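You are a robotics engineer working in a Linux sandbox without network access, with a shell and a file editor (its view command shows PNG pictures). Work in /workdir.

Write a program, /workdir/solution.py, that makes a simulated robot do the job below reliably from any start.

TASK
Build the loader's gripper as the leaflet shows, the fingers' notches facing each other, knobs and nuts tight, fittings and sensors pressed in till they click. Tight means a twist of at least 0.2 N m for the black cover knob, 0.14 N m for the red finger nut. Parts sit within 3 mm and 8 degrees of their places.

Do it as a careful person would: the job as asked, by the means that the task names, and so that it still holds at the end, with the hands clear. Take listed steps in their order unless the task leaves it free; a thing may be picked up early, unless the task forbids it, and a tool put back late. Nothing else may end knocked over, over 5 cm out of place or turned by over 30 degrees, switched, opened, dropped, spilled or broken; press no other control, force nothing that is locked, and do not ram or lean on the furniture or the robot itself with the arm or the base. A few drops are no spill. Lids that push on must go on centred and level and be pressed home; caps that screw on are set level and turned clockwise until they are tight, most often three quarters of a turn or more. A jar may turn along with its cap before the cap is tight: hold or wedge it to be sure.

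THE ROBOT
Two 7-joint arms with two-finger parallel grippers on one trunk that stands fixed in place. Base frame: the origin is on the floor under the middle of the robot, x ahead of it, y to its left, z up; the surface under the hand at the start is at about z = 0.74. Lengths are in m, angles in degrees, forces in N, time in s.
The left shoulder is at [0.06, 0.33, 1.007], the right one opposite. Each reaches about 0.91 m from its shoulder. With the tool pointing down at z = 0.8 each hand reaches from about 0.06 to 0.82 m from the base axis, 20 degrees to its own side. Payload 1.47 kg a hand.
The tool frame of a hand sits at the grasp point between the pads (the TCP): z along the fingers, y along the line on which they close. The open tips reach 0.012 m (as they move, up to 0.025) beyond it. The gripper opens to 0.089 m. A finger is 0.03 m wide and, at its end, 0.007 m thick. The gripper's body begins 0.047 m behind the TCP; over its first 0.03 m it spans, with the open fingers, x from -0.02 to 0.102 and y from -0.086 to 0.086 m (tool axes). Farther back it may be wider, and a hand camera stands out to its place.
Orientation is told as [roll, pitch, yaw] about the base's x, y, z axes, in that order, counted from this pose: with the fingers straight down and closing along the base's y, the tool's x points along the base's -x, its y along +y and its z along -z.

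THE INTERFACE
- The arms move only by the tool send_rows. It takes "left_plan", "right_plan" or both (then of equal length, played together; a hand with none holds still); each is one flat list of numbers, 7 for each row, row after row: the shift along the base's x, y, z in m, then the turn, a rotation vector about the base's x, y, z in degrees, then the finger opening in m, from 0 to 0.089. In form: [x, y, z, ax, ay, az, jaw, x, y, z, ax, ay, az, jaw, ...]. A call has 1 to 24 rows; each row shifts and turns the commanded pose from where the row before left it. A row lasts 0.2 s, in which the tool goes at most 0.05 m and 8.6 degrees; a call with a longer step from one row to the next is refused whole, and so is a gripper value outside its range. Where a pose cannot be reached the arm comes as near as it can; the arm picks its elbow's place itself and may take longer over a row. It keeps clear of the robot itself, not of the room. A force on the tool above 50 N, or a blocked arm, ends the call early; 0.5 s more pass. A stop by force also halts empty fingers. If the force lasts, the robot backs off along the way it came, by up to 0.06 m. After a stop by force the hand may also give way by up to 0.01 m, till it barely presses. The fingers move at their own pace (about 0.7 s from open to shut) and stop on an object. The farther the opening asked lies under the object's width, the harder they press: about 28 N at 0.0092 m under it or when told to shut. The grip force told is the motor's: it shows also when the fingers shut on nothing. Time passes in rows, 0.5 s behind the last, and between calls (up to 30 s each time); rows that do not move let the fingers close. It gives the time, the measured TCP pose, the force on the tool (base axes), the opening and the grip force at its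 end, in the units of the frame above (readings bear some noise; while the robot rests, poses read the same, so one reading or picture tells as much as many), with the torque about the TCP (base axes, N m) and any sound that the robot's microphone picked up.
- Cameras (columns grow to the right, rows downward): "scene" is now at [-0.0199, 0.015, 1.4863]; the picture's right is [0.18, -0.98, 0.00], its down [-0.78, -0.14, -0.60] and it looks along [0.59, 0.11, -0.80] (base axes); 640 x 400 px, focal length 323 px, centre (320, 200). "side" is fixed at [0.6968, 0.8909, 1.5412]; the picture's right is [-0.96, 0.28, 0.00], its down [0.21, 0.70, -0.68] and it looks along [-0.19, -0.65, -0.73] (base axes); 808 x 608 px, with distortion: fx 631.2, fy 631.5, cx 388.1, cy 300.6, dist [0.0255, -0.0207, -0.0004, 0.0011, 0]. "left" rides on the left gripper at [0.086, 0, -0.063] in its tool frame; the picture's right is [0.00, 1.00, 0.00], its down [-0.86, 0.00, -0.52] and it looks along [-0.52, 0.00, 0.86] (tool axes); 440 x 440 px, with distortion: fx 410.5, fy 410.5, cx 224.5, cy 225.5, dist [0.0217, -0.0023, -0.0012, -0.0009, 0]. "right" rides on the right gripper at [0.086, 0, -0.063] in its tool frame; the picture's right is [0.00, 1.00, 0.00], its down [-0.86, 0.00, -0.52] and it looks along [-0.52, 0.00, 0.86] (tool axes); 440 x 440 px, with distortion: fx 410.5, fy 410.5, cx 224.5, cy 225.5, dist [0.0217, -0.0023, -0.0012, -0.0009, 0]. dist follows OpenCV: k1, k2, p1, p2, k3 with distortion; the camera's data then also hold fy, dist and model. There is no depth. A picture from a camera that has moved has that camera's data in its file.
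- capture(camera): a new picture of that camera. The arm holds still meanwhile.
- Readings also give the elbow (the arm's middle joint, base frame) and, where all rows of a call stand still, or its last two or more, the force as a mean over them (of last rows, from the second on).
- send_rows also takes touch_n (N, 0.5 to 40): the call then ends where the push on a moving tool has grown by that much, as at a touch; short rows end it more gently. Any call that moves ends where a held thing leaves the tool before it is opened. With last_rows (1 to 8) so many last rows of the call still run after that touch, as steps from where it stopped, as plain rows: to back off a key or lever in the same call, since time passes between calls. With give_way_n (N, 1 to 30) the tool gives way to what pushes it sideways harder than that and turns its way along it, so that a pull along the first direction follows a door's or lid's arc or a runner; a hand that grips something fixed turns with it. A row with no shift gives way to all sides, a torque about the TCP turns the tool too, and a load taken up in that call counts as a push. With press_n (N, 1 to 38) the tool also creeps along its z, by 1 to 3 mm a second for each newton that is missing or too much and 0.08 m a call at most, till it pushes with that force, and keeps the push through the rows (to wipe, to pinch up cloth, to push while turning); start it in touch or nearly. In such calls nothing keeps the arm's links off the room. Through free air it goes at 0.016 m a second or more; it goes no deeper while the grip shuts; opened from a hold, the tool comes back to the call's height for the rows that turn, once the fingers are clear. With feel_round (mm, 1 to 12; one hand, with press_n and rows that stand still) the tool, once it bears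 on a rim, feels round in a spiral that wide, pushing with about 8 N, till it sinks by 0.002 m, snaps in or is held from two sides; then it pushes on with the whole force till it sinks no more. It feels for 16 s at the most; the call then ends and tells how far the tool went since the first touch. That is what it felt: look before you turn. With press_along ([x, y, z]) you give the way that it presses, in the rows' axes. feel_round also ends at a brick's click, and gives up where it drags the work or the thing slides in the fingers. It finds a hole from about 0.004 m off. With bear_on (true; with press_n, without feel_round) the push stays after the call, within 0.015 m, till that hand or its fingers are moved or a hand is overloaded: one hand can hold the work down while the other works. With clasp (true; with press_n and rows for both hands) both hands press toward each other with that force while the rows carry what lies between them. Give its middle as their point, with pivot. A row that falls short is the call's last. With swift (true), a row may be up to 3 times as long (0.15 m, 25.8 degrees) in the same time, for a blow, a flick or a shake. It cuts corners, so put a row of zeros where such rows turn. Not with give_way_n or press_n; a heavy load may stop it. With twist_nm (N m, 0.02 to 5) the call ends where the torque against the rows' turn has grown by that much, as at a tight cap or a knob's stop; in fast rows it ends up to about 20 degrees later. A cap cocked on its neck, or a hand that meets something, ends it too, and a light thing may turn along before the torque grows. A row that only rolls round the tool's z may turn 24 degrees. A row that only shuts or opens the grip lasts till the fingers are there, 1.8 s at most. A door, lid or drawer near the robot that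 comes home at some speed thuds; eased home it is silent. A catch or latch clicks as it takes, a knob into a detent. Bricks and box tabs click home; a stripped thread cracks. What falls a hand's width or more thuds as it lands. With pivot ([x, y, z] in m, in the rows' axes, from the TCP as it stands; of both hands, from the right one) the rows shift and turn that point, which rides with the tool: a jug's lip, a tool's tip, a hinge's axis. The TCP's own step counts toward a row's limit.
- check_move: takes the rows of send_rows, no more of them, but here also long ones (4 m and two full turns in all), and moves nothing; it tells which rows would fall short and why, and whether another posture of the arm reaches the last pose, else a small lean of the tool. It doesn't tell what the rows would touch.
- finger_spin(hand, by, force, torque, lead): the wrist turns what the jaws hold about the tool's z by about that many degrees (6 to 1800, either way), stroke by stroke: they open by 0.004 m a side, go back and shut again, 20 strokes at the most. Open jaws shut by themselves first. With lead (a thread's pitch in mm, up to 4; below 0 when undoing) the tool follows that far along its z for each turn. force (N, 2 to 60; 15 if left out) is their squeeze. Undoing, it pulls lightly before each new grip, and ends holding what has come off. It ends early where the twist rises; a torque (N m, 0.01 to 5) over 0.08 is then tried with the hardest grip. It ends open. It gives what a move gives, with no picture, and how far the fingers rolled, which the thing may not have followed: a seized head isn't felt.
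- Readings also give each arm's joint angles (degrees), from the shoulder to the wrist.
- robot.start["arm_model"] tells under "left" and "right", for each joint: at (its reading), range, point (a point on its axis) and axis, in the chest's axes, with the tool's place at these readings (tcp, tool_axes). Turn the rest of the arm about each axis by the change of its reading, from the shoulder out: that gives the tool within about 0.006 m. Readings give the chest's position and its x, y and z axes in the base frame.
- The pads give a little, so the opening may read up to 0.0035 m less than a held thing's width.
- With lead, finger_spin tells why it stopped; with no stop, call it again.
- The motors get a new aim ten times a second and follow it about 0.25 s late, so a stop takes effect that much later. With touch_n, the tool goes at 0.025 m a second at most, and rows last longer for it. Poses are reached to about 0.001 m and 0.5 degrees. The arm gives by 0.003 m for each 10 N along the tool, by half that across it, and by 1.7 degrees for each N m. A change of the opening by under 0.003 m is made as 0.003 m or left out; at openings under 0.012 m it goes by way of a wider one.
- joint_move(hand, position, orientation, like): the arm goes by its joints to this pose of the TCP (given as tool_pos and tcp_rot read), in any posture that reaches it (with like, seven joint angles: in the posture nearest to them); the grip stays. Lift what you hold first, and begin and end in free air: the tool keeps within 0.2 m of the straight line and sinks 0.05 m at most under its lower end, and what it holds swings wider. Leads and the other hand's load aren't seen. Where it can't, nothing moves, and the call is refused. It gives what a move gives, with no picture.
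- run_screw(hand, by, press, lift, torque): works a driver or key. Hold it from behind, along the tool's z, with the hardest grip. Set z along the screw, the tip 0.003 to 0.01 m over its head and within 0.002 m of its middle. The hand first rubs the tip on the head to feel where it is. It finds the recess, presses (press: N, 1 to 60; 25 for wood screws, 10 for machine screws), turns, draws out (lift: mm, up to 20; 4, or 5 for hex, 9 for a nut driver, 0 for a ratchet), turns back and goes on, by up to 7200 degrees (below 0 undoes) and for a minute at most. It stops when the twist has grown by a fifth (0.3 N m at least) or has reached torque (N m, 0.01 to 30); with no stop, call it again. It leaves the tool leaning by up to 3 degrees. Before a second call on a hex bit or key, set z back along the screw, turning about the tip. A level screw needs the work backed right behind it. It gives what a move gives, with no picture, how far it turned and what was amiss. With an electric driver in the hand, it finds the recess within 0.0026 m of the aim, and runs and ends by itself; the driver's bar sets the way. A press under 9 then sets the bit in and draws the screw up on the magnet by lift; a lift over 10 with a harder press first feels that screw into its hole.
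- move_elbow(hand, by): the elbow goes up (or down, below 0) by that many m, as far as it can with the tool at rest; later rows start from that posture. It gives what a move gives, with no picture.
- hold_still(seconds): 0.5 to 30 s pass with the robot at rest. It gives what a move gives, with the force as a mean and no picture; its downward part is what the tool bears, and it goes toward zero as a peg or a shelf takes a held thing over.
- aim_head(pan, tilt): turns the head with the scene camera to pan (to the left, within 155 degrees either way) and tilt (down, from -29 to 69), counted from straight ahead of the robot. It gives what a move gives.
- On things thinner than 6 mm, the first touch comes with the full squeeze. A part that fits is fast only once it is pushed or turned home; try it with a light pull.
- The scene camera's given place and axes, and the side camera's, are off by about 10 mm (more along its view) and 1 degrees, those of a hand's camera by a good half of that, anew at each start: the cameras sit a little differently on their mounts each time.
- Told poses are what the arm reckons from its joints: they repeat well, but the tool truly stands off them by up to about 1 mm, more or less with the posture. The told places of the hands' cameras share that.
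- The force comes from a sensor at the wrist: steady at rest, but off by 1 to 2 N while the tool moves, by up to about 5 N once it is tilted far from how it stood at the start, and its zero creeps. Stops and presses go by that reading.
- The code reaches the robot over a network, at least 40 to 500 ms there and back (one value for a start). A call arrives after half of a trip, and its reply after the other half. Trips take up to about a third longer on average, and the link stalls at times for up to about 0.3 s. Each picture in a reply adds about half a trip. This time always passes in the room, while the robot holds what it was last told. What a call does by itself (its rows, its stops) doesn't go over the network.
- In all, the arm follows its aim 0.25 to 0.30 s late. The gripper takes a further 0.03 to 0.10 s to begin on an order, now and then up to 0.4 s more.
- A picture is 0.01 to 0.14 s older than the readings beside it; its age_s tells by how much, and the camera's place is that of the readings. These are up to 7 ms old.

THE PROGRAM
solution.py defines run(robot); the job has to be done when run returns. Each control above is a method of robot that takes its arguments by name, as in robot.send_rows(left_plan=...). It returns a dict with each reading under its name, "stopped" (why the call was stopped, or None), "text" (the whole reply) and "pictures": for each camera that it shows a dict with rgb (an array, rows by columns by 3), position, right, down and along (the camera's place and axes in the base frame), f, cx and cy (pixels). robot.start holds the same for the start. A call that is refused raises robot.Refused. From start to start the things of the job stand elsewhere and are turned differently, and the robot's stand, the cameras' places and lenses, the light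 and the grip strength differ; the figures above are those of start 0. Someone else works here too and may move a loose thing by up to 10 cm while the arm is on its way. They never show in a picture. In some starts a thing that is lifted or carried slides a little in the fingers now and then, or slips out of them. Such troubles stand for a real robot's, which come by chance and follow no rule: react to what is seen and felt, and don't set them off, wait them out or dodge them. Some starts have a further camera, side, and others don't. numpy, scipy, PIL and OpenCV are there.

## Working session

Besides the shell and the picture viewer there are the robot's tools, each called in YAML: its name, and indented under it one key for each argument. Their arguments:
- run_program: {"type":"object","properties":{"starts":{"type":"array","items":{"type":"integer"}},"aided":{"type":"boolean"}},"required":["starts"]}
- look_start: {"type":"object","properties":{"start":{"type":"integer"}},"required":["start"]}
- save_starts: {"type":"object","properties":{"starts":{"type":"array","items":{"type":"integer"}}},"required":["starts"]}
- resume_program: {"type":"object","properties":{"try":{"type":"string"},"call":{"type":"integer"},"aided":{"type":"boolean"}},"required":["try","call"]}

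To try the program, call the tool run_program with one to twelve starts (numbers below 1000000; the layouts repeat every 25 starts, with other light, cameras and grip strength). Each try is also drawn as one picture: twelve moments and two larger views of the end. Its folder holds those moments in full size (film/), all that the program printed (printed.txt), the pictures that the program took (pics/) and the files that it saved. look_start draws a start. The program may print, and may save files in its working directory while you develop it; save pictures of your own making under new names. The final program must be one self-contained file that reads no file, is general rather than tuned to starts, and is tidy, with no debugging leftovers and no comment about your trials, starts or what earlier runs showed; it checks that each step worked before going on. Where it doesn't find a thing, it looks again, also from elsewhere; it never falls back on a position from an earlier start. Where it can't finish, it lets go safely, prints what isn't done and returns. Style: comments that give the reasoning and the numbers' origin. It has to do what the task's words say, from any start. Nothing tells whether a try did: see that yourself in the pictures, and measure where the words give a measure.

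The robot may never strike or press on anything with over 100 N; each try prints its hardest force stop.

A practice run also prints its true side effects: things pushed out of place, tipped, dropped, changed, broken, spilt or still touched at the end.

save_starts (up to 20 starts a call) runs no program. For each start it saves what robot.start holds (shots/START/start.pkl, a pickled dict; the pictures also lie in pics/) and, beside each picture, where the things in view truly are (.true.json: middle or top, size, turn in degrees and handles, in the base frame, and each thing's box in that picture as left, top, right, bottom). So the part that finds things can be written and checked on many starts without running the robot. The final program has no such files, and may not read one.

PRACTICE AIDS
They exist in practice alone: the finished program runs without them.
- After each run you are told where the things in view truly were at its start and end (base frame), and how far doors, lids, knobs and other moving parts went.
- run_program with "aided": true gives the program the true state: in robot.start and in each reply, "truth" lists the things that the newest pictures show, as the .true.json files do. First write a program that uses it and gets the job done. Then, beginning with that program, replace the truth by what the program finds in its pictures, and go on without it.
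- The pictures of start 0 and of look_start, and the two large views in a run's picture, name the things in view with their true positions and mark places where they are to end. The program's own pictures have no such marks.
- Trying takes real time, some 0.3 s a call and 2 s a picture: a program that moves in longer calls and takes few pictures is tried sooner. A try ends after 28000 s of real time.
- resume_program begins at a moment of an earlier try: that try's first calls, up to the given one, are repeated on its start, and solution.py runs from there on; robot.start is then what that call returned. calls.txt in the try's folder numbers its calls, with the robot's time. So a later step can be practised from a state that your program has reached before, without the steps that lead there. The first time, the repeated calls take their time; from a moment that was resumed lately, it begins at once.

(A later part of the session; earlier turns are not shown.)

run_program:
  starts: [169,170,171,172,173,174,175,176,177,178,179,180]

```text
start 169: the program ran to its end; ended at 1491 s after 848 calls; force stops 0; side effects: none; picture: runs/044_start169/film.png
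truly, at the start (base frame, m): brass pinion middle [0.461, -0.01, 0.754], turned -130.0 degrees; slotted cover middle [0.7, 0.22, 0.757], turned -85.0 degrees; rack slide middle [0.512, 0.225, 0.767], turned -26.0 degrees; blue riser block middle [0.691, -0.512, 0.746], turned -156.0 degrees; notched finger middle [0.542, -0.482, 0.747], turned 7.0 degrees; rack slide middle [0.817, 0.282, 0.767], turned -141.0 degrees; blue riser block middle [0.51, -0.29, 0.746], turned 77.0 degrees; notched finger middle [0.488, -0.222, 0.747], turned -161.0 degrees; black cover knob middle [0.482, 0.146, 0.748], turned -112.0 degrees; red finger nut middle [0.528, -0.384, 0.748], turned 108.0 degrees; brass air fitting middle [0.602, -0.348, 0.748], turned -38.0 degrees; orange jaw sensor middle [0.718, -0.142, 0.748], turned 92.0 degrees; black cover knob middle [0.555, 0.127, 0.748], turned 94.0 degrees; red finger nut middle [0.71, -0.197, 0.748], turned -130.0 degrees; brass air fitting middle [0.401, -0.296, 0.748], turned -91.0 degrees; orange jaw sensor middle [0.606, -0.252, 0.748], turned 81.0 degrees
truly, at the end (base frame, m): brass pinion middle [0.62, -0.05, 0.79], turned -113.0 degrees; slotted cover middle [0.62, -0.05, 0.791], turned -90.0 degrees; rack slide middle [0.62, -0.066, 0.803], turned -91.0 degrees; blue riser block middle [0.62, -0.102, 0.801], turned -90.0 degrees; notched finger middle [0.619, -0.091, 0.814], turned -90.0 degrees; rack slide middle [0.62, -0.033, 0.803], turned 89.0 degrees; blue riser block middle [0.62, 0.004, 0.801], turned -180.0 degrees; notched finger middle [0.62, -0.008, 0.814], turned 88.0 degrees; black cover knob middle [0.62, 0.048, 0.802], turned -130.0 degrees; red finger nut middle [0.62, -0.103, 0.83], turned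 128.0 degrees; brass air fitting middle [0.57, -0.076, 0.774], turned 90.0 degrees; orange jaw sensor middle [0.57, 0.03, 0.78], turned 171.0 degrees; black cover knob middle [0.62, -0.148, 0.802], turned 98.0 degrees; red finger nut middle [0.62, 0.004, 0.83], turned -163.0 degrees; brass air fitting middle [0.57, -0.024, 0.774], turned -90.0 degrees; orange jaw sensor middle [0.57, -0.13, 0.78], turned 169.0 degrees
Trouble: the fitting slipped out of the fingers
The gripper is built.

start 170: the program ran to its end; ended at 1593 s after 922 calls; force stops 0; side effects: none; picture: runs/044_start170/film.png
truly, at the start (base frame, m): brass pinion middle [0.413, 0.141, 0.754], turned -145.0 degrees; slotted cover middle [0.705, 0.428, 0.757], turned -98.0 degrees; rack slide middle [0.532, 0.362, 0.767], turned -177.0 degrees; blue riser block middle [0.725, 0.113, 0.746], turned -119.0 degrees; notched finger middle [0.623, -0.097, 0.747], turned 54.0 degrees; rack slide middle [0.396, 0.524, 0.767], turned -167.0 degrees; blue riser block middle [0.548, -0.05, 0.746], turned 107.0 degrees; notched finger middle [0.572, -0.192, 0.747], turned 93.0 degrees; black cover knob middle [0.487, 0.071, 0.748], turned -69.0 degrees; red finger nut middle [0.67, -0.268, 0.748], turned -115.0 degrees; brass air fitting middle [0.539, 0.257, 0.748], turned 1.0 degrees; orange jaw sensor middle [0.51, 0.188, 0.748], turned 60.0 degrees; black cover knob middle [0.384, 0.207, 0.748], turned 110.0 degrees; red finger nut middle [0.748, 0.027, 0.748], turned 14.0 degrees; brass air fitting middle [0.758, -0.165, 0.748], turned 36.0 degrees; orange jaw sensor middle [0.779, -0.317, 0.748], turned -39.0 degrees
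truly, at the end (base frame, m): brass pinion middle [0.619, 0.15, 0.79], turned -125.0 degrees; slotted cover middle [0.62, 0.151, 0.791], turned 90.0 degrees; rack slide middle [0.62, 0.134, 0.803], turned -90.0 degrees; blue riser block middle [0.62, 0.202, 0.801], turned 90.0 degrees; notched finger middle [0.62, 0.191, 0.814], turned 90.0 degrees; rack slide middle [0.62, 0.166, 0.803], turned 90.0 degrees; blue riser block middle [0.62, 0.097, 0.801], turned -180.0 degrees; notched finger middle [0.62, 0.109, 0.814], turned -90.0 degrees; black cover knob middle [0.62, 0.052, 0.802], turned -86.0 degrees; red finger nut middle [0.62, 0.097, 0.83], turned -49.0 degrees; brass air fitting middle [0.57, 0.124, 0.774], turned 90.0 degrees; orange jaw sensor middle [0.57, 0.23, 0.78], turned -169.0 degrees; black cover knob middle [0.62, 0.248, 0.802], turned 80.0 degrees; red finger nut middle [0.62, 0.203, 0.83], turned 169.0 degrees; brass air fitting middle [0.57, 0.176, 0.774], turned 90.0 degrees; orange jaw sensor middle [0.57, 0.07, 0.78], turned 131.0 degrees
The gripper is built.

start 171: the program ran to its end; ended at 1424 s after 911 calls; force stops 0; side effects: none; picture: runs/044_start171/film.png
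truly, at the start (base frame, m): brass pinion middle [0.708, 0.171, 0.754], turned 147.0 degrees; slotted cover middle [0.711, 0.367, 0.757], turned -82.0 degrees; rack slide middle [0.467, 0.172, 0.767], turned 125.0 degrees; blue riser block middle [0.753, 0.09, 0.746], turned 97.0 degrees; notched finger middle [0.54, -0.214, 0.747], turned 21.0 degrees; rack slide middle [0.475, 0.438, 0.767], turned 147.0 degrees; blue riser block middle [0.783, -0.22, 0.746], turned -55.0 degrees; notched finger middle [0.42, 0.015, 0.747], turned 32.0 degrees; black cover knob middle [0.509, 0.006, 0.748], turned -124.0 degrees; red finger nut middle [0.73, -0.327, 0.748], turned -138.0 degrees; brass air fitting middle [0.623, -0.255, 0.748], turned 67.0 degrees; orange jaw sensor middle [0.612, -0.092, 0.748], turned 88.0 degrees; black cover knob middle [0.47, 0.328, 0.748], turned 152.0 degrees; red finger nut middle [0.755, -0.15, 0.748], turned 66.0 degrees; brass air fitting middle [0.554, -0.099, 0.748], turned -30.0 degrees; orange jaw sensor middle [0.719, 0.129, 0.749], turned 38.0 degrees
truly, at the end (base frame, m): brass pinion middle [0.62, 0.1, 0.79], turned 177.0 degrees; slotted cover middle [0.62, 0.1, 0.791], turned -90.0 degrees; rack slide middle [0.62, 0.084, 0.803], turned -90.0 degrees; blue riser block middle [0.621, 0.152, 0.801], turned 89.0 degrees; notched finger middle [0.62, 0.059, 0.814], turned -90.0 degrees; rack slide middle [0.62, 0.115, 0.803], turned 89.0 degrees; blue riser block middle [0.62, 0.047, 0.801], turned 0.0 degrees; notched finger middle [0.621, 0.14, 0.814], turned 90.0 degrees; black cover knob middle [0.62, 0.002, 0.802], turned -141.0 degrees; red finger nut middle [0.62, 0.047, 0.83], turned -107.0 degrees; brass air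 fitting middle [0.57, 0.074, 0.774], turned 91.0 degrees; orange jaw sensor middle [0.57, 0.18, 0.78], turned -169.0 degrees; black cover knob middle [0.62, 0.198, 0.802], turned 83.0 degrees; red finger nut middle [0.62, 0.152, 0.83], turned 77.0 degrees; brass air fitting middle [0.57, 0.126, 0.774], turned 91.0 degrees; orange jaw sensor middle [0.57, 0.02, 0.78], turned -113.0 degrees
The gripper is built.

start 172: the program ran to its end; ended at 1710 s after 973 calls; force stops 0; side effects: none; picture: runs/044_start172/film.png
truly, at the start (base frame, m): brass pinion middle [0.443, 0.075, 0.754], turned -89.0 degrees; slotted cover middle [0.717, 0.291, 0.757], turned -79.0 degrees; rack slide middle [0.439, 0.133, 0.767], turned 7.0 degrees; blue riser block middle [0.528, -0.174, 0.746], turned -95.0 degrees; notched finger middle [0.449, -0.211, 0.747], turned -100.0 degrees; rack slide middle [0.573, 0.302, 0.767], turned -7.0 degrees; blue riser block middle [0.748, 0.093, 0.746], turned 76.0 degrees; notched finger middle [0.868, -0.248, 0.747], turned 66.0 degrees; black cover knob middle [0.426, 0.222, 0.748], turned 67.0 degrees; red finger nut middle [0.579, -0.271, 0.748], turned 129.0 degrees; brass air fitting middle [0.772, -0.209, 0.748], turned 106.0 degrees; orange jaw sensor middle [0.486, 0.013, 0.748], turned -172.0 degrees; black cover knob middle [0.51, -0.049, 0.748], turned 11.0 degrees; red finger nut middle [0.445, -0.082, 0.748], turned 76.0 degrees; brass air fitting middle [0.506, -0.252, 0.748], turned -149.0 degrees; orange jaw sensor middle [0.574, -0.22, 0.748], turned 3.0 degrees
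truly, at the end (base frame, m): brass pinion middle [0.62, 0.0, 0.79], turned -101.0 degrees; slotted cover middle [0.621, 0.0, 0.791], turned -90.0 degrees; rack slide middle [0.62, -0.015, 0.803], turned -90.0 degrees; blue riser block middle [0.62, -0.052, 0.801], turned 0.0 degrees; notched finger middle [0.62, 0.041, 0.814], turned 90.0 degrees; rack slide middle [0.62, 0.016, 0.803], turned 89.0 degrees; blue riser block middle [0.62, 0.053, 0.801], turned 0.0 degrees; notched finger middle [0.62, -0.041, 0.814], turned -90.0 degrees; black cover knob middle [0.62, 0.098, 0.802], turned -6.0 degrees; red finger nut middle [0.62, -0.052, 0.83], turned -7.0 degrees; brass air fitting middle [0.57, -0.026, 0.774], turned 91.0 degrees; orange jaw sensor middle [0.57, 0.08, 0.78], turned -158.0 degrees; black cover knob middle [0.62, -0.098, 0.802], turned 8.0 degrees; red finger nut middle [0.62, 0.053, 0.83], turned 100.0 degrees; brass air fitting middle [0.57, 0.026, 0.774], turned 90.0 degrees; orange jaw sensor middle [0.57, -0.08, 0.78], turned 170.0 degrees
Trouble: the notched finger is no longer where it was seen
The gripper is built.

start 173: the program ran to its end; ended at 3049 s after 1778 calls; force stops 0; side effects: none; picture: runs/044_start173/film.png
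truly, at the start (base frame, m): brass pinion middle [0.352, 0.16, 0.754], turned 65.0 degrees; slotted cover middle [0.669, 0.507, 0.757], turned -92.0 degrees; rack slide middle [0.456, 0.431, 0.767], turned -1.0 degrees; blue riser block middle [0.777, -0.269, 0.746], turned 110.0 degrees; notched finger middle [0.441, 0.114, 0.747], turned -49.0 degrees; rack slide middle [0.47, 0.532, 0.767], turned 173.0 degrees; blue riser block middle [0.635, -0.098, 0.746], turned -104.0 degrees; notched finger middle [0.45, -0.229, 0.747], turned 171.0 degrees; black cover knob middle [0.489, 0.307, 0.748], turned -115.0 degrees; red finger nut middle [0.449, 0.037, 0.748], turned 151.0 degrees; brass air fitting middle [0.507, 0.126, 0.748], turned 126.0 degrees; orange jaw sensor middle [0.582, -0.145, 0.748], turned -23.0 degrees; black cover knob middle [0.644, 0.333, 0.748], turned 3.0 degrees; red finger nut middle [0.295, -0.111, 0.748], turned 105.0 degrees; brass air fitting middle [0.588, -0.059, 0.748], turned -6.0 degrees; orange jaw sensor middle [0.86, -0.137, 0.748], turned 34.0 degrees
truly, at the end (base frame, m): brass pinion middle [0.619, 0.15, 0.79], turned 80.0 degrees; slotted cover middle [0.62, 0.15, 0.791], turned 90.0 degrees; rack slide middle [0.62, 0.135, 0.803], turned -90.0 degrees; blue riser block middle [0.62, 0.098, 0.801], turned -180.0 degrees; notched finger middle [0.62, 0.191, 0.814], turned 90.0 degrees; rack slide middle [0.62, 0.166, 0.803], turned 90.0 degrees; blue riser block middle [0.62, 0.202, 0.801], turned 180.0 degrees; notched finger middle [0.62, 0.11, 0.814], turned -90.0 degrees; black cover knob middle [0.62, 0.052, 0.802], turned 171.0 degrees; red finger nut middle [0.62, 0.203, 0.83], turned 174.0 degrees; brass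 air fitting middle [0.57, 0.124, 0.774], turned 90.0 degrees; orange jaw sensor middle [0.582, -0.145, 0.748], turned -23.0 degrees; black cover knob middle [0.62, 0.248, 0.802], turned -55.0 degrees; red finger nut middle [0.62, 0.098, 0.83], turned 110.0 degrees; brass air fitting middle [0.57, 0.176, 0.774], turned -30.0 degrees; orange jaw sensor middle [0.862, -0.138, 0.748], turned -55.0 degrees
Trouble: the left fitting does not go in
Trouble: the fitting slipped out of the fingers
Trouble: the left sensor does not go in
Trouble: the left sensor does not go in
Trouble: the left sensor does not go in
Trouble: the left sensor does not go in
Trouble: the left sensor does not go in
Trouble: the left sensor does not go in
Trouble: the left sensor does not go in
Trouble: the left sensor does not go in
Not done: left sensor, right sensor.

start 174: the program ran to its end; ended at 1366 s after 886 calls; force stops 0; side effects: none; picture: runs/044_start174/film.png
truly, at the start (base frame, m): brass pinion middle [0.463, 0.125, 0.754], turned -27.0 degrees; slotted cover middle [0.69, 0.373, 0.757], turned -74.0 degrees; rack slide middle [0.661, 0.17, 0.767], turned -41.0 degrees; blue riser block middle [0.893, -0.332, 0.746], turned -138.0 degrees; notched finger middle [0.567, -0.231, 0.747], turned -160.0 degrees; rack slide middle [0.436, 0.224, 0.767], turned 135.0 degrees; blue riser block middle [0.789, -0.323, 0.746], turned -9.0 degrees; notched finger middle [0.426, 0.018, 0.747], turned 24.0 degrees; black cover knob middle [0.557, 0.32, 0.748], turned -71.0 degrees; red finger nut middle [0.428, -0.048, 0.748], turned 161.0 degrees; brass air fitting middle [0.616, -0.364, 0.748], turned 62.0 degrees; orange jaw sensor middle [0.492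, -0.134, 0.748], turned 121.0 degrees; black cover knob middle [0.378, 0.335, 0.748], turned 154.0 degrees; red finger nut middle [0.701, -0.422, 0.748], turned 112.0 degrees; brass air fitting middle [0.527, -0.024, 0.748], turned -44.0 degrees; orange jaw sensor middle [0.564, -0.097, 0.751], turned -66.0 degrees
truly, at the end (base frame, m): brass pinion middle [0.62, 0.05, 0.79], turned -29.0 degrees; slotted cover middle [0.619, 0.05, 0.791], turned -90.0 degrees; rack slide middle [0.62, 0.034, 0.803], turned -91.0 degrees; blue riser block middle [0.62, -0.003, 0.801], turned 180.0 degrees; notched finger middle [0.62, 0.009, 0.814], turned -90.0 degrees; rack slide middle [0.62, 0.067, 0.803], turned 89.0 degrees; blue riser block middle [0.62, 0.104, 0.801], turned 90.0 degrees; notched finger middle [0.62, 0.092, 0.814], turned 90.0 degrees; black cover knob middle [0.62, -0.048, 0.802], turned -140.0 degrees; red finger nut middle [0.62, 0.104, 0.83], turned -162.0 degrees; brass air fitting middle [0.57, 0.024, 0.774], turned 90.0 degrees; orange jaw sensor middle [0.57, 0.13, 0.78], turned 170.0 degrees; black cover knob middle [0.62, 0.148, 0.802], turned 80.0 degrees; red finger nut middle [0.62, -0.003, 0.83], turned -2.0 degrees; brass air fitting middle [0.57, 0.076, 0.774], turned 90.0 degrees; orange jaw sensor middle [0.57, -0.03, 0.78], turned 157.0 degrees
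The gripper is built.

start 175: the program ran to its end; ended at 1736 s after 913 calls; force stops 0; side effects: none; picture: runs/044_start175/film.png
truly, at the start (base frame, m): brass pinion middle [0.397, 0.164, 0.754], turned -151.0 degrees; slotted cover middle [0.666, 0.477, 0.757], turned -81.0 degrees; rack slide middle [0.422, 0.56, 0.767], turned 14.0 degrees; blue riser block middle [0.708, 0.131, 0.746], turned 164.0 degrees; notched finger middle [0.432, 0.309, 0.747], turned 8.0 degrees; rack slide middle [0.554, 0.594, 0.767], turned -180.0 degrees; blue riser block middle [0.842, -0.212, 0.746], turned -115.0 degrees; notched finger middle [0.551, -0.307, 0.747], turned -112.0 degrees; black cover knob middle [0.413, 0.458, 0.748], turned -86.0 degrees; red finger nut middle [0.365, -0.057, 0.748], turned 44.0 degrees; brass air fitting middle [0.695, 0.313, 0.748], turned 27.0 degrees; orange jaw sensor middle [0.467, 0.173, 0.748], turned 57.0 degrees; black cover knob middle [0.383, 0.226, 0.748], turned -36.0 degrees; red finger nut middle [0.547, -0.16, 0.748], turned 23.0 degrees; brass air fitting middle [0.757, 0.082, 0.748], turned -164.0 degrees; orange jaw sensor middle [0.591, -0.047, 0.748], turned -92.0 degrees
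truly, at the end (base frame, m): brass pinion middle [0.62, 0.15, 0.79], turned -133.0 degrees; slotted cover middle [0.62, 0.15, 0.791], turned 90.0 degrees; rack slide middle [0.62, 0.134, 0.803], turned -91.0 degrees; blue riser block middle [0.62, 0.203, 0.801], turned 180.0 degrees; notched finger middle [0.621, 0.192, 0.814], turned 90.0 degrees; rack slide middle [0.62, 0.166, 0.803], turned 89.0 degrees; blue riser block middle [0.619, 0.097, 0.801], turned -91.0 degrees; notched finger middle [0.62, 0.109, 0.814], turned -91.0 degrees; black cover knob middle [0.62, 0.248, 0.802], turned 171.0 degrees; red finger nut middle [0.62, 0.203, 0.83], turned 51.0 degrees; brass air fitting middle [0.57, 0.176, 0.774], turned 90.0 degrees; orange jaw sensor middle [0.57, 0.23, 0.78], turned -171.0 degrees; black cover knob middle [0.62, 0.052, 0.802], turned -101.0 degrees; red finger nut middle [0.62, 0.097, 0.83], turned 45.0 degrees; brass air fitting middle [0.57, 0.124, 0.774], turned 91.0 degrees; orange jaw sensor middle [0.57, 0.07, 0.78], turned -160.0 degrees
The gripper is built.

start 176: the program ran to its end; ended at 1840 s after 1001 calls; force stops 0; side effects: none; picture: runs/044_start176/film.png
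truly, at the start (base frame, m): brass pinion middle [0.691, -0.054, 0.754], turned 49.0 degrees; slotted cover middle [0.705, 0.227, 0.757], turned -81.0 degrees; rack slide middle [0.435, 0.022, 0.767], turned 13.0 degrees; blue riser block middle [0.776, -0.085, 0.746], turned 70.0 degrees; notched finger middle [0.767, -0.144, 0.747], turned 21.0 degrees; rack slide middle [0.532, 0.254, 0.767], turned -54.0 degrees; blue riser block middle [0.498, -0.064, 0.746], turned 48.0 degrees; notched finger middle [0.564, -0.327, 0.747], turned -159.0 degrees; black cover knob middle [0.391, 0.14, 0.748], turned -133.0 degrees; red finger nut middle [0.442, -0.119, 0.748], turned 84.0 degrees; brass air fitting middle [0.541, -0.244, 0.748], turned -142.0 degrees; orange jaw sensor middle [0.447, -0.292, 0.748], turned 55.0 degrees; black cover knob middle [0.692, 0.07, 0.748], turned 96.0 degrees; red finger nut middle [0.699, -0.118, 0.748], turned 154.0 degrees; brass air fitting middle [0.638, -0.306, 0.748], turned 31.0 degrees; orange jaw sensor middle [0.494, -0.12, 0.748], turned 162.0 degrees
truly, at the end (base frame, m): brass pinion middle [0.62, -0.05, 0.79], turned 57.0 degrees; slotted cover middle [0.62, -0.05, 0.791], turned -90.0 degrees; rack slide middle [0.62, -0.065, 0.803], turned -90.0 degrees; blue riser block middle [0.62, -0.102, 0.801], turned 0.0 degrees; notched finger middle [0.621, -0.006, 0.814], turned 91.0 degrees; rack slide middle [0.62, -0.031, 0.803], turned 90.0 degrees; blue riser block middle [0.621, 0.006, 0.801], turned 1.0 degrees; notched finger middle [0.62, -0.09, 0.814], turned -90.0 degrees; black cover knob middle [0.62, 0.048, 0.802], turned -174.0 degrees; red finger nut middle [0.62, 0.006, 0.83], turned 121.0 degrees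; brass air fitting middle [0.57, -0.024, 0.774], turned 90.0 degrees; orange jaw sensor middle [0.57, 0.03, 0.78], turned 162.0 degrees; black cover knob middle [0.62, -0.148, 0.802], turned 51.0 degrees; red finger nut middle [0.62, -0.102, 0.83], turned -170.0 degrees; brass air fitting middle [0.57, -0.076, 0.774], turned 90.0 degrees; orange jaw sensor middle [0.57, -0.13, 0.78], turned 171.0 degrees
The gripper is built.

start 177: the program ran to its end; ended at 1732 s after 901 calls; force stops 0; side effects: none; picture: runs/044_start177/film.png
truly, at the start (base frame, m): brass pinion middle [0.744, -0.091, 0.754], turned -17.0 degrees; slotted cover middle [0.681, 0.398, 0.757], turned -95.0 degrees; rack slide middle [0.556, 0.344, 0.767], turned -32.0 degrees; blue riser block middle [0.492, 0.019, 0.746], turned -76.0 degrees; notched finger middle [0.596, -0.309, 0.747], turned -138.0 degrees; rack slide middle [0.731, 0.146, 0.767], turned -85.0 degrees; blue riser block middle [0.448, -0.158, 0.746], turned 146.0 degrees; notched finger middle [0.4, 0.052, 0.747], turned -116.0 degrees; black cover knob middle [0.454, 0.432, 0.748], turned 1.0 degrees; red finger nut middle [0.765, -0.148, 0.748], turned -65.0 degrees; brass air fitting middle [0.4, -0.263, 0.748], turned -71.0 degrees; orange jaw sensor middle [0.513, -0.158, 0.748], turned -171.0 degrees; black cover knob middle [0.462, 0.486, 0.748], turned -122.0 degrees; red finger nut middle [0.685, -0.041, 0.748], turned 180.0 degrees; brass air fitting middle [0.829, -0.364, 0.748], turned -2.0 degrees; orange jaw sensor middle [0.503, -0.276, 0.748], turned 112.0 degrees
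truly, at the end (base frame, m): brass pinion middle [0.62, 0.05, 0.79], turned -1.0 degrees; slotted cover middle [0.62, 0.05, 0.791], turned 90.0 degrees; rack slide middle [0.62, 0.066, 0.803], turned 90.0 degrees; blue riser block middle [0.62, 0.103, 0.801], turned -90.0 degrees; notched finger middle [0.62, 0.01, 0.814], turned -90.0 degrees; rack slide middle [0.62, 0.035, 0.803], turned -90.0 degrees; blue riser block middle [0.62, -0.002, 0.801], turned 90.0 degrees; notched finger middle [0.621, 0.091, 0.814], turned 91.0 degrees; black cover knob middle [0.62, -0.048, 0.802], turned -100.0 degrees; red finger nut middle [0.62, -0.002, 0.83], turned -73.0 degrees; brass air fitting middle [0.57, 0.076, 0.774], turned 90.0 degrees; orange jaw sensor middle [0.57, 0.13, 0.78], turned 170.0 degrees; black cover knob middle [0.62, 0.148, 0.802], turned 126.0 degrees; red finger nut middle [0.62, 0.103, 0.83], turned -127.0 degrees; brass air fitting middle [0.57, 0.024, 0.774], turned 90.0 degrees; orange jaw sensor middle [0.57, -0.03, 0.78], turned 170.0 degrees
Trouble: the left arm fell short
The gripper is built.

start 178: the program ran to its end; ended at 1320 s after 876 calls; force stops 0; side effects: none; picture: runs/044_start178/film.png
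truly, at the start (base frame, m): brass pinion middle [0.492, -0.02, 0.754], turned 11.0 degrees; slotted cover middle [0.74, 0.264, 0.757], turned -94.0 degrees; rack slide middle [0.401, -0.031, 0.767], turned -10.0 degrees; blue riser block middle [0.757, 0.029, 0.746], turned -42.0 degrees; notched finger middle [0.528, -0.458, 0.747], turned 134.0 degrees; rack slide middle [0.457, 0.239, 0.767], turned -6.0 degrees; blue riser block middle [0.413, -0.2, 0.746], turned 6.0 degrees; notched finger middle [0.622, -0.44, 0.747], turned 143.0 degrees; black cover knob middle [0.834, 0.248, 0.748], turned -24.0 degrees; red finger nut middle [0.414, -0.328, 0.748], turned -130.0 degrees; brass air fitting middle [0.906, -0.322, 0.748], turned -132.0 degrees; orange jaw sensor middle [0.868, -0.437, 0.748], turned 12.0 degrees; black cover knob middle [0.544, 0.17, 0.748], turned 17.0 degrees; red finger nut middle [0.424, -0.135, 0.748], turned 16.0 degrees; brass air fitting middle [0.664, -0.248, 0.748], turned -125.0 degrees; orange jaw sensor middle [0.572, -0.309, 0.748], turned -95.0 degrees
truly, at the end (base frame, m): brass pinion middle [0.67, -0.05, 0.79], turned 13.0 degrees; slotted cover middle [0.67, -0.05, 0.791], turned -90.0 degrees; rack slide middle [0.67, -0.066, 0.803], turned -90.0 degrees; blue riser block middle [0.671, 0.003, 0.801], turned 0.0 degrees; notched finger middle [0.67, -0.09, 0.814], turned -90.0 degrees; rack slide middle [0.67, -0.034, 0.803], turned 89.0 degrees; blue riser block middle [0.67, -0.102, 0.801], turned 90.0 degrees; notched finger middle [0.67, -0.009, 0.814], turned 90.0 degrees; black cover knob middle [0.67, -0.148, 0.802], turned -84.0 degrees; red finger nut middle [0.67, -0.103, 0.83], turned -111.0 degrees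; brass air fitting middle [0.62, -0.076, 0.774], turned 90.0 degrees; orange jaw sensor middle [0.62, -0.13, 0.78], turned 170.0 degrees; black cover knob middle [0.67, 0.048, 0.802], turned -55.0 degrees; red finger nut middle [0.67, 0.003, 0.83], turned 22.0 degrees; brass air fitting middle [0.62, -0.024, 0.774], turned 89.0 degrees; orange jaw sensor middle [0.62, 0.03, 0.78], turned -139.0 degrees
The gripper is built.

start 179: the program ran to its end; ended at 1611 s after 978 calls; force stops 0; side effects: none; picture: runs/044_start179/film.png
truly, at the start (base frame, m): brass pinion middle [0.828, -0.074, 0.754], turned 10.0 degrees; slotted cover middle [0.769, 0.291, 0.757], turned -70.0 degrees; rack slide middle [0.475, 0.125, 0.767], turned -4.0 degrees; blue riser block middle [0.695, -0.374, 0.746], turned -53.0 degrees; notched finger middle [0.582, 0.182, 0.747], turned -19.0 degrees; rack slide middle [0.626, 0.336, 0.767], turned -31.0 degrees; blue riser block middle [0.61, -0.338, 0.746], turned 23.0 degrees; notched finger middle [0.501, -0.005, 0.747], turned -25.0 degrees; black cover knob middle [0.459, 0.214, 0.748], turned -54.0 degrees; red finger nut middle [0.627, -0.257, 0.748], turned 91.0 degrees; brass air fitting middle [0.85, -0.288, 0.748], turned -56.0 degrees; orange jaw sensor middle [0.902, -0.367, 0.748], turned 47.0 degrees; black cover knob middle [0.539, 0.306, 0.748], turned -81.0 degrees; red finger nut middle [0.826, -0.457, 0.748], turned 77.0 degrees; brass air fitting middle [0.608, -0.192, 0.748], turned 117.0 degrees; orange jaw sensor middle [0.691, -0.17, 0.748], turned -146.0 degrees
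truly, at the end (base frame, m): brass pinion middle [0.67, 0.0, 0.79], turned 34.0 degrees; slotted cover middle [0.67, 0.0, 0.791], turned -90.0 degrees; rack slide middle [0.67, -0.015, 0.803], turned -90.0 degrees; blue riser block middle [0.67, -0.052, 0.801], turned 0.0 degrees; notched finger middle [0.671, 0.04, 0.814], turned 91.0 degrees; rack slide middle [0.67, 0.015, 0.803], turned 89.0 degrees; blue riser block middle [0.671, 0.052, 0.801], turned 90.0 degrees; notched finger middle [0.67, -0.04, 0.814], turned -91.0 degrees; black cover knob middle [0.67, -0.098, 0.802], turned -81.0 degrees; red finger nut middle [0.67, 0.052, 0.83], turned 140.0 degrees; brass air fitting middle [0.62, -0.026, 0.774], turned 89.0 degrees; orange jaw sensor middle [0.62, -0.08, 0.78], turned 158.0 degrees; black cover knob middle [0.67, 0.098, 0.802], turned -147.0 degrees; red finger nut middle [0.67, -0.052, 0.83], turned 132.0 degrees; brass air fitting middle [0.62, 0.026, 0.774], turned 90.0 degrees; orange jaw sensor middle [0.62, 0.08, 0.78], turned -114.0 degrees
Trouble: the rack is no longer where it was seen
The gripper is built.

start 180: the program ran to its end; ended at 1310 s after 853 calls; force stops 0; side effects: none; picture: runs/044_start180/film.png
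truly, at the start (base frame, m): brass pinion middle [0.517, -0.069, 0.754], turned -94.0 degrees; slotted cover middle [0.717, 0.233, 0.757], turned -88.0 degrees; rack slide middle [0.391, -0.025, 0.767], turned 19.0 degrees; blue riser block middle [0.49, -0.115, 0.746], turned 122.0 degrees; notched finger middle [0.411, -0.146, 0.747], turned -65.0 degrees; rack slide middle [0.847, 0.218, 0.767], turned -95.0 degrees; blue riser block middle [0.624, -0.239, 0.746], turned -88.0 degrees; notched finger middle [0.429, -0.253, 0.747], turned 119.0 degrees; black cover knob middle [0.62, 0.31, 0.748], turned 129.0 degrees; red finger nut middle [0.71, -0.154, 0.748], turned -58.0 degrees; brass air fitting middle [0.41, -0.418, 0.748], turned -80.0 degrees; orange jaw sensor middle [0.733, -0.459, 0.748], turned -27.0 degrees; black cover knob middle [0.73, 0.043, 0.748], turned -11.0 degrees; red finger nut middle [0.492, -0.235, 0.748], turned 49.0 degrees; brass air fitting middle [0.741, -0.025, 0.748], turned -66.0 degrees; orange jaw sensor middle [0.583, -0.322, 0.748], turned 28.0 degrees
truly, at the end (base frame, m): brass pinion middle [0.62, -0.05, 0.79], turned -100.0 degrees; slotted cover middle [0.621, -0.049, 0.791], turned -90.0 degrees; rack slide middle [0.62, -0.033, 0.803], turned 90.0 degrees; blue riser block middle [0.62, 0.004, 0.801], turned 180.0 degrees; notched finger middle [0.62, -0.008, 0.814], turned 90.0 degrees; rack slide middle [0.62, -0.066, 0.803], turned -91.0 degrees; blue riser block middle [0.62, -0.102, 0.801], turned -90.0 degrees; notched finger middle [0.62, -0.091, 0.814], turned -89.0 degrees; black cover knob middle [0.62, 0.048, 0.802], turned 82.0 degrees; red finger nut middle [0.62, 0.004, 0.83], turned -50.0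 degrees; brass air fitting middle [0.57, -0.076, 0.774], turned 90.0 degrees; orange jaw sensor middle [0.57, -0.13, 0.78], turned 170.0 degrees; black cover knob middle [0.62, -0.148, 0.802], turned -40.0 degrees; red finger nut middle [0.62, -0.103, 0.83], turned 96.0 degrees; brass air fitting middle [0.57, -0.024, 0.774], turned 89.0 degrees; orange jaw sensor middle [0.57, 0.03, 0.78], turned 167.0 degrees
The gripper is built.
```

```bash
cd /workdir && cat runs/044_start173/printed.txt; wc -l runs/044_start173/calls.txt; sed -n 700,900p runs/044_start173/calls.txt | cut -c1-140 | awk 'NR%1==0' | head -30; ls runs/044_start173/pics | wc -l; ls runs/044_start173/pics | tail -5
```

```text
Trouble: the left fitting does not go in
Trouble: the fitting slipped out of the fingers
Trouble: the left sensor does not go in
Trouble: the left sensor does not go in
Trouble: the left sensor does not go in
Trouble: the left sensor does not go in
Trouble: the left sensor does not go in
Trouble: the left sensor does not go in
Trouble: the left sensor does not go in
Trouble: the left sensor does not go in
Not done: left sensor, right sensor.
1778 runs/044_start173/calls.txt
700 1267.9 s send_rows
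701 1271.2 s send_rows
702 1272.7 s send_rows
703 1273.0 s capture
704 1274.7 s send_rows
705 1275.8 s send_rows
706 1276.1 s capture
707 1278.2 s send_rows
708 1281.5 s send_rows
709 1284.9 s send_rows
710 1286.0 s send_rows
711 1287.0 s joint_move
712 1288.3 s send_rows
713 1289.6 s joint_move
714 1291.0 s joint_move
715 1292.5 s joint_move
716 1293.7 s joint_move
717 1295.7 s joint_move
718 1296.8 s joint_move
719 1298.2 s send_rows
720 1299.3 s joint_move
721 1301.2 s send_rows
722 1302.8 s send_rows
723 1304.5 s joint_move
724 1306.5 s joint_move
725 1308.2 s joint_move
726 1308.5 s capture
727 1310.1 s joint_move
728 1312.2 s joint_move
729 1313.7 s joint_move
590
983_right.png
996_right.json
996_right.png
999_right.json
999_right.png
```

```bash
cd /workdir && sed -n 287,445p src/80_job.py
```

```text
        views = [view]
        for _ in range(2):
            views.append(self.view_of([arm], target, distance, (0, 60, 10, 20), unlike=views)[1])
        for view in views:
            view.pose = inverse(scene.reckoning_error(view, target)) @ view.pose
        scene.things = [thing for thing in scene.things if thing is not lost]
        log_hunt(scene, views, lost, reach)  #DEV
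        found = Hunt(scene, lost.kind, views).find(lost, reach)
        log("  HUNT", lost.kind.name, reach, "merit", found.merit, found.middle * 1000, "from", lost.middle * 1000, "tipped", found.kind.tipped_by(found.pose[2, :3]), [v.number for v in views], np.array([support_of(v, found.shape, found.pose, scene.solids())[0] for v in views]))  #DEV
        if found.merit < least:
            return False
        scene.lost = found
        scene.things.append(found)
        return True

    @staticmethod
    def see_load(arm, view):
        """Measures how the part lies in the fingers; True if it has slid since the last look.

        Between flat pads it can slide along their two sides, and turn. One camera misjudges
        distance by millimetres, so it cannot tell the two sides apart; but a part's weight and
        the pushes on it are upright. So it is free to the side only as far as the hand has pitched.
        """
        load, shape = arm.load, arm.load.kind.shape
        pads, known = arm.tool @ pose((0, 0, tip_reach(load.width) - 6 * MM)), arm.tool @ load.local
        lean, slid = np.degrees(np.arctan2(-arm.tool[2, 0], -arm.tool[2, 2])), False
        if load.lean is None:  # the first look, with the part still on the mat
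            T = fit(view, shape, known, pads, (1, 1.5, 0.3, 0.2, 0.2, 0.4), 2.5 * MM)
            support, load.lean = support_of(view, shape, T)[0], lean
        else:
            T = fit(view, shape, known, pads, (0.2, 0.3, 0.2, 0.1, 0.1, 0.1), 1 * MM)
            support = support_of(view, shape, T)[0]
            upright = nudged(pads, (0, 0, 0, 0, (lean + load.lean) / 2, 0))
            slack = (0.15 + abs(lean - load.lean) / 60, 0.5, 4, 0.2, 4, 0.2)
            starts = [(0, 0, z, 0, pitch, 0) for z in (0, 3, -3, 6) for pitch in (0, -7, 7)]
            better, free = best_fit(view, shape, known, upright, slack, 2 * MM, starts)
            change = inverse(pads) @ free @ inverse(known) @ pads  #DEV
            log("    free", load.kind.name, support, better, change[:3, 3] * 1000, turn_vector(change[:3, :3]), "SLID" * bool(better > support + 0.15))  #DEV
            # A slide of 1 mm takes about half of the edges off their places; chance gains far less.
            if better > support + 0.15:
                T, support, slid = free, better, True
        change = inverse(pads) @ T @ inverse(known) @ pads  #DEV
        log("    load", load.kind.name, support, change[:3, 3] * 1000, turn_vector(change[:3, :3]))  #DEV
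        log_fit(view, load.kind, T)  #DEV
        if support < 0.4:
            raise Trouble(f"it does not show how the {load.kind.name} lies in the fingers")
        load.local = inverse(arm.tool) @ T
        return slid

    def see_place(self, arm, view, step):
        """Gives the error of the arm's own reckoning, as the body shows it; updates the step's rack."""
        scene = self.scene
        held = [(arm.load.kind.shape, arm.tool @ arm.load.local)] if arm.load else []
        error = scene.reckoning_error(view, step.place(scene)[:3, 3], held)
        if step.parent:
            # A rack slides along its slot at a touch, and takes along what sits on its post.
            rack = step.parent.thing
            riders = [other.thing for other in self.steps if other.parent is step.parent and other.thing]
            stack = Stack([(thing.kind.shape, inverse(rack.pose) @ thing.pose) for thing in [rack] + riders])
            others, T = scene.solids([rack] + riders, error) + held, error @ rack.pose
            starts = [(x, 0, 0, 0, 0, 0) for x in (0, -2.5, 2.5)]
            support, T = best_fit(view, stack, T, T, (1.5, 0.7, 0, 0, 0, 0.5), 2 * MM, starts, others)
            if support < 0.4:  # hidden; where it was last seen is the better guess
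                return error
            move = inverse(error) @ T @ inverse(rack.pose)
            for thing in [rack] + riders:
                thing.pose = move @ thing.pose
            T = fit(view, RACK.shape, T, T, (0.4, 0.4, 0, 0, 0, 0.2), 0.7 * MM, scene.solids([rack], error) + held)
            log("    rack", support, (inverse(error @ rack.pose) @ T)[:3, 3] * 1000, "at", (inverse(step.parent.place(scene)) @ inverse(error) @ T)[:3, 3] * 1000)  #DEV
            log_fit(view, RACK, T)  #DEV
            rack.pose = inverse(error) @ T
        return error

    # ---- handling

    def pick(self, thing, plan):
        arm, grasp, kind, width = plan.arm, plan.grasp, thing.kind, plan.grasp.width
        self.make_way(arm)
        tool = thing.pose @ grasp.taking
        tips = apply(tool, hand_points(width, width)[0])[:, 2].min()
        gap = max(0.03, apply(thing.pose, kind.skin)[:, 2].max() + 0.012 - tips)
        self.scene.misses.append(tool)  # until it has worked, so that a retry takes another grasp
        self.travel(arm, raised(tool, gap), grasp.opening)
        view = arm.look()  #DEV
        support, T = self.scene.refit(view, thing)  #DEV
        support, T = self.scene.refit(arm.look(), thing)  #FINAL
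        log("    pregrasp", kind.name, support, (T - thing.pose)[:3, 3] * 1000, yaw_of(T) - yaw_of(thing.pose))  #DEV
        log_fit(view, kind, T)  #DEV
        if support < (0.3 if thing.tumbled else 0.45) or apart(T, thing.pose)[0] > 5 * MM:
            raise Trouble(f"the {kind.name} is no longer where it was seen")
        thing.pose, tool = T, T @ grasp.taking
        arm.move(arm.corrected(raised(tool, gap - 0.018)), 0.01)
        self.reach_down(arm, tool)
        arm.set_jaw(width - FIRM)
        if not -5 * MM < arm.width - width < 2 * MM + 4 * MM * (not plan.final):
            raise Trouble(f"the fingers missed the {kind.name}")
        self.scene.misses.pop()
        self.scene.forget(thing)
        if kind is COVER and not thing.tumbled and thing.middle[2] > self.scene.level + 0.01:
            self.scene.things.append(Thing(TRESTLE, flat_pose(*thing.middle[:2], self.scene.level, yaw_of(T))))
        local = inverse(arm.tool) @ tool @ inverse(grasp.local)
        arm.load = Load(kind, local, arm.width, plan.goal if thing.tumbled else T)
        if plan.final:
            self.see_load(arm, arm.look())

    def reach_down(self, arm, tool):
        if arm.move(arm.corrected(tool), 2 * MM, touch_n=5):
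            if arm.tool[2, 3] > tool[2, 3] + 2 * MM:
                raise Trouble("a finger met something on its way down")
            arm.rise(0.7 * MM)

    def let_go(self, arm):
        """Gives the Thing that was the arm's load."""
        load, arm.load = arm.load, None
        arm.set_jaw(arm.width + RELEASE + 1.5 * MM)
        return Thing(load.kind, arm.tool @ load.local)

    def set_down(self, arm, goal):
        """Puts the load on the mat, by touch; without a goal, on whatever lies straight below."""
        if goal is None:
            arm.move(raised(arm.aim, self.scene.level - arm.aim[2, 3]), 4 * MM, touch_n=3)
        elif np.greater(apart(arm.aim, tool := goal @ inverse(arm.load.local)), (0.005, 3)).any():
            self.travel(arm, raised(tool, 0.018))
            arm.move(raised(tool, -8 * MM), 1.5 * MM, touch_n=3)
        thing = self.let_go(arm)
        self.scene.things.append(thing)
        arm.rise(0.04)
        return thing

    def shove(self, thing, plan):
        arm, tool, shift = plan.arm, thing.pose @ plan.grasp.taking, (plan.goal - thing.pose)[:3, 3]
        self.make_way(arm)
        self.scene.misses.append(tool)  # should the part stay where it is, the next push will be another
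        self.travel(arm, raised(tool, 0.025), 0.0)
        self.reach_down(arm, tool)
        arm.move(shifted(arm.aim, shift), 5 * MM, touch_n=12)  # far more than any part takes to slide
        thing.pose = shifted(thing.pose, (arm.tool - tool)[:3, 3] * (1, 1, 0))
        arm.move(shifted(arm.aim, -4 * MM * unit(shift)))
        arm.rise(0.04)

    def relocate(self, thing, plan):
        """Brings a thing to a stop on its way; gives its record there."""
        log("  relocate", plan.arm.hand, "shove" * bool(plan.shoves), plan.cost, tilt_of(thing.pose @ plan.grasp.taking), tilt_of(plan.goal @ plan.grasp.local), thing.middle, apply(plan.goal, thing.kind.middle), thing.kind.tipped_by(plan.goal[2, :3]))  #DEV
        if plan.shoves:
            self.shove(thing, plan)
            return thing
        self.pick(thing, plan)
        return self.set_down(plan.arm, plan.goal)

    def lower_in(self, arm, step, tool):
        """Lowers the part from just over its mouth; True if it gets as deep as it should."""
        arm.move(raised(tool, step.mouth + 3.5 * MM), 5 * MM)
        if self.see_load(arm, arm.look()):
            return False
        end = arm.corrected(tool)
        enough = step.mouth - 0.6 * MM if step.twist else step.drop + 2.5 * MM
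        # A light touch finds the seat. Mouths have lead-ins 2 mm wide, down which a firmer push guides the part.
        for push in (4, 10, 12):
            rows, height = [], arm.aim[2, 3] - tool[2, 3]
```

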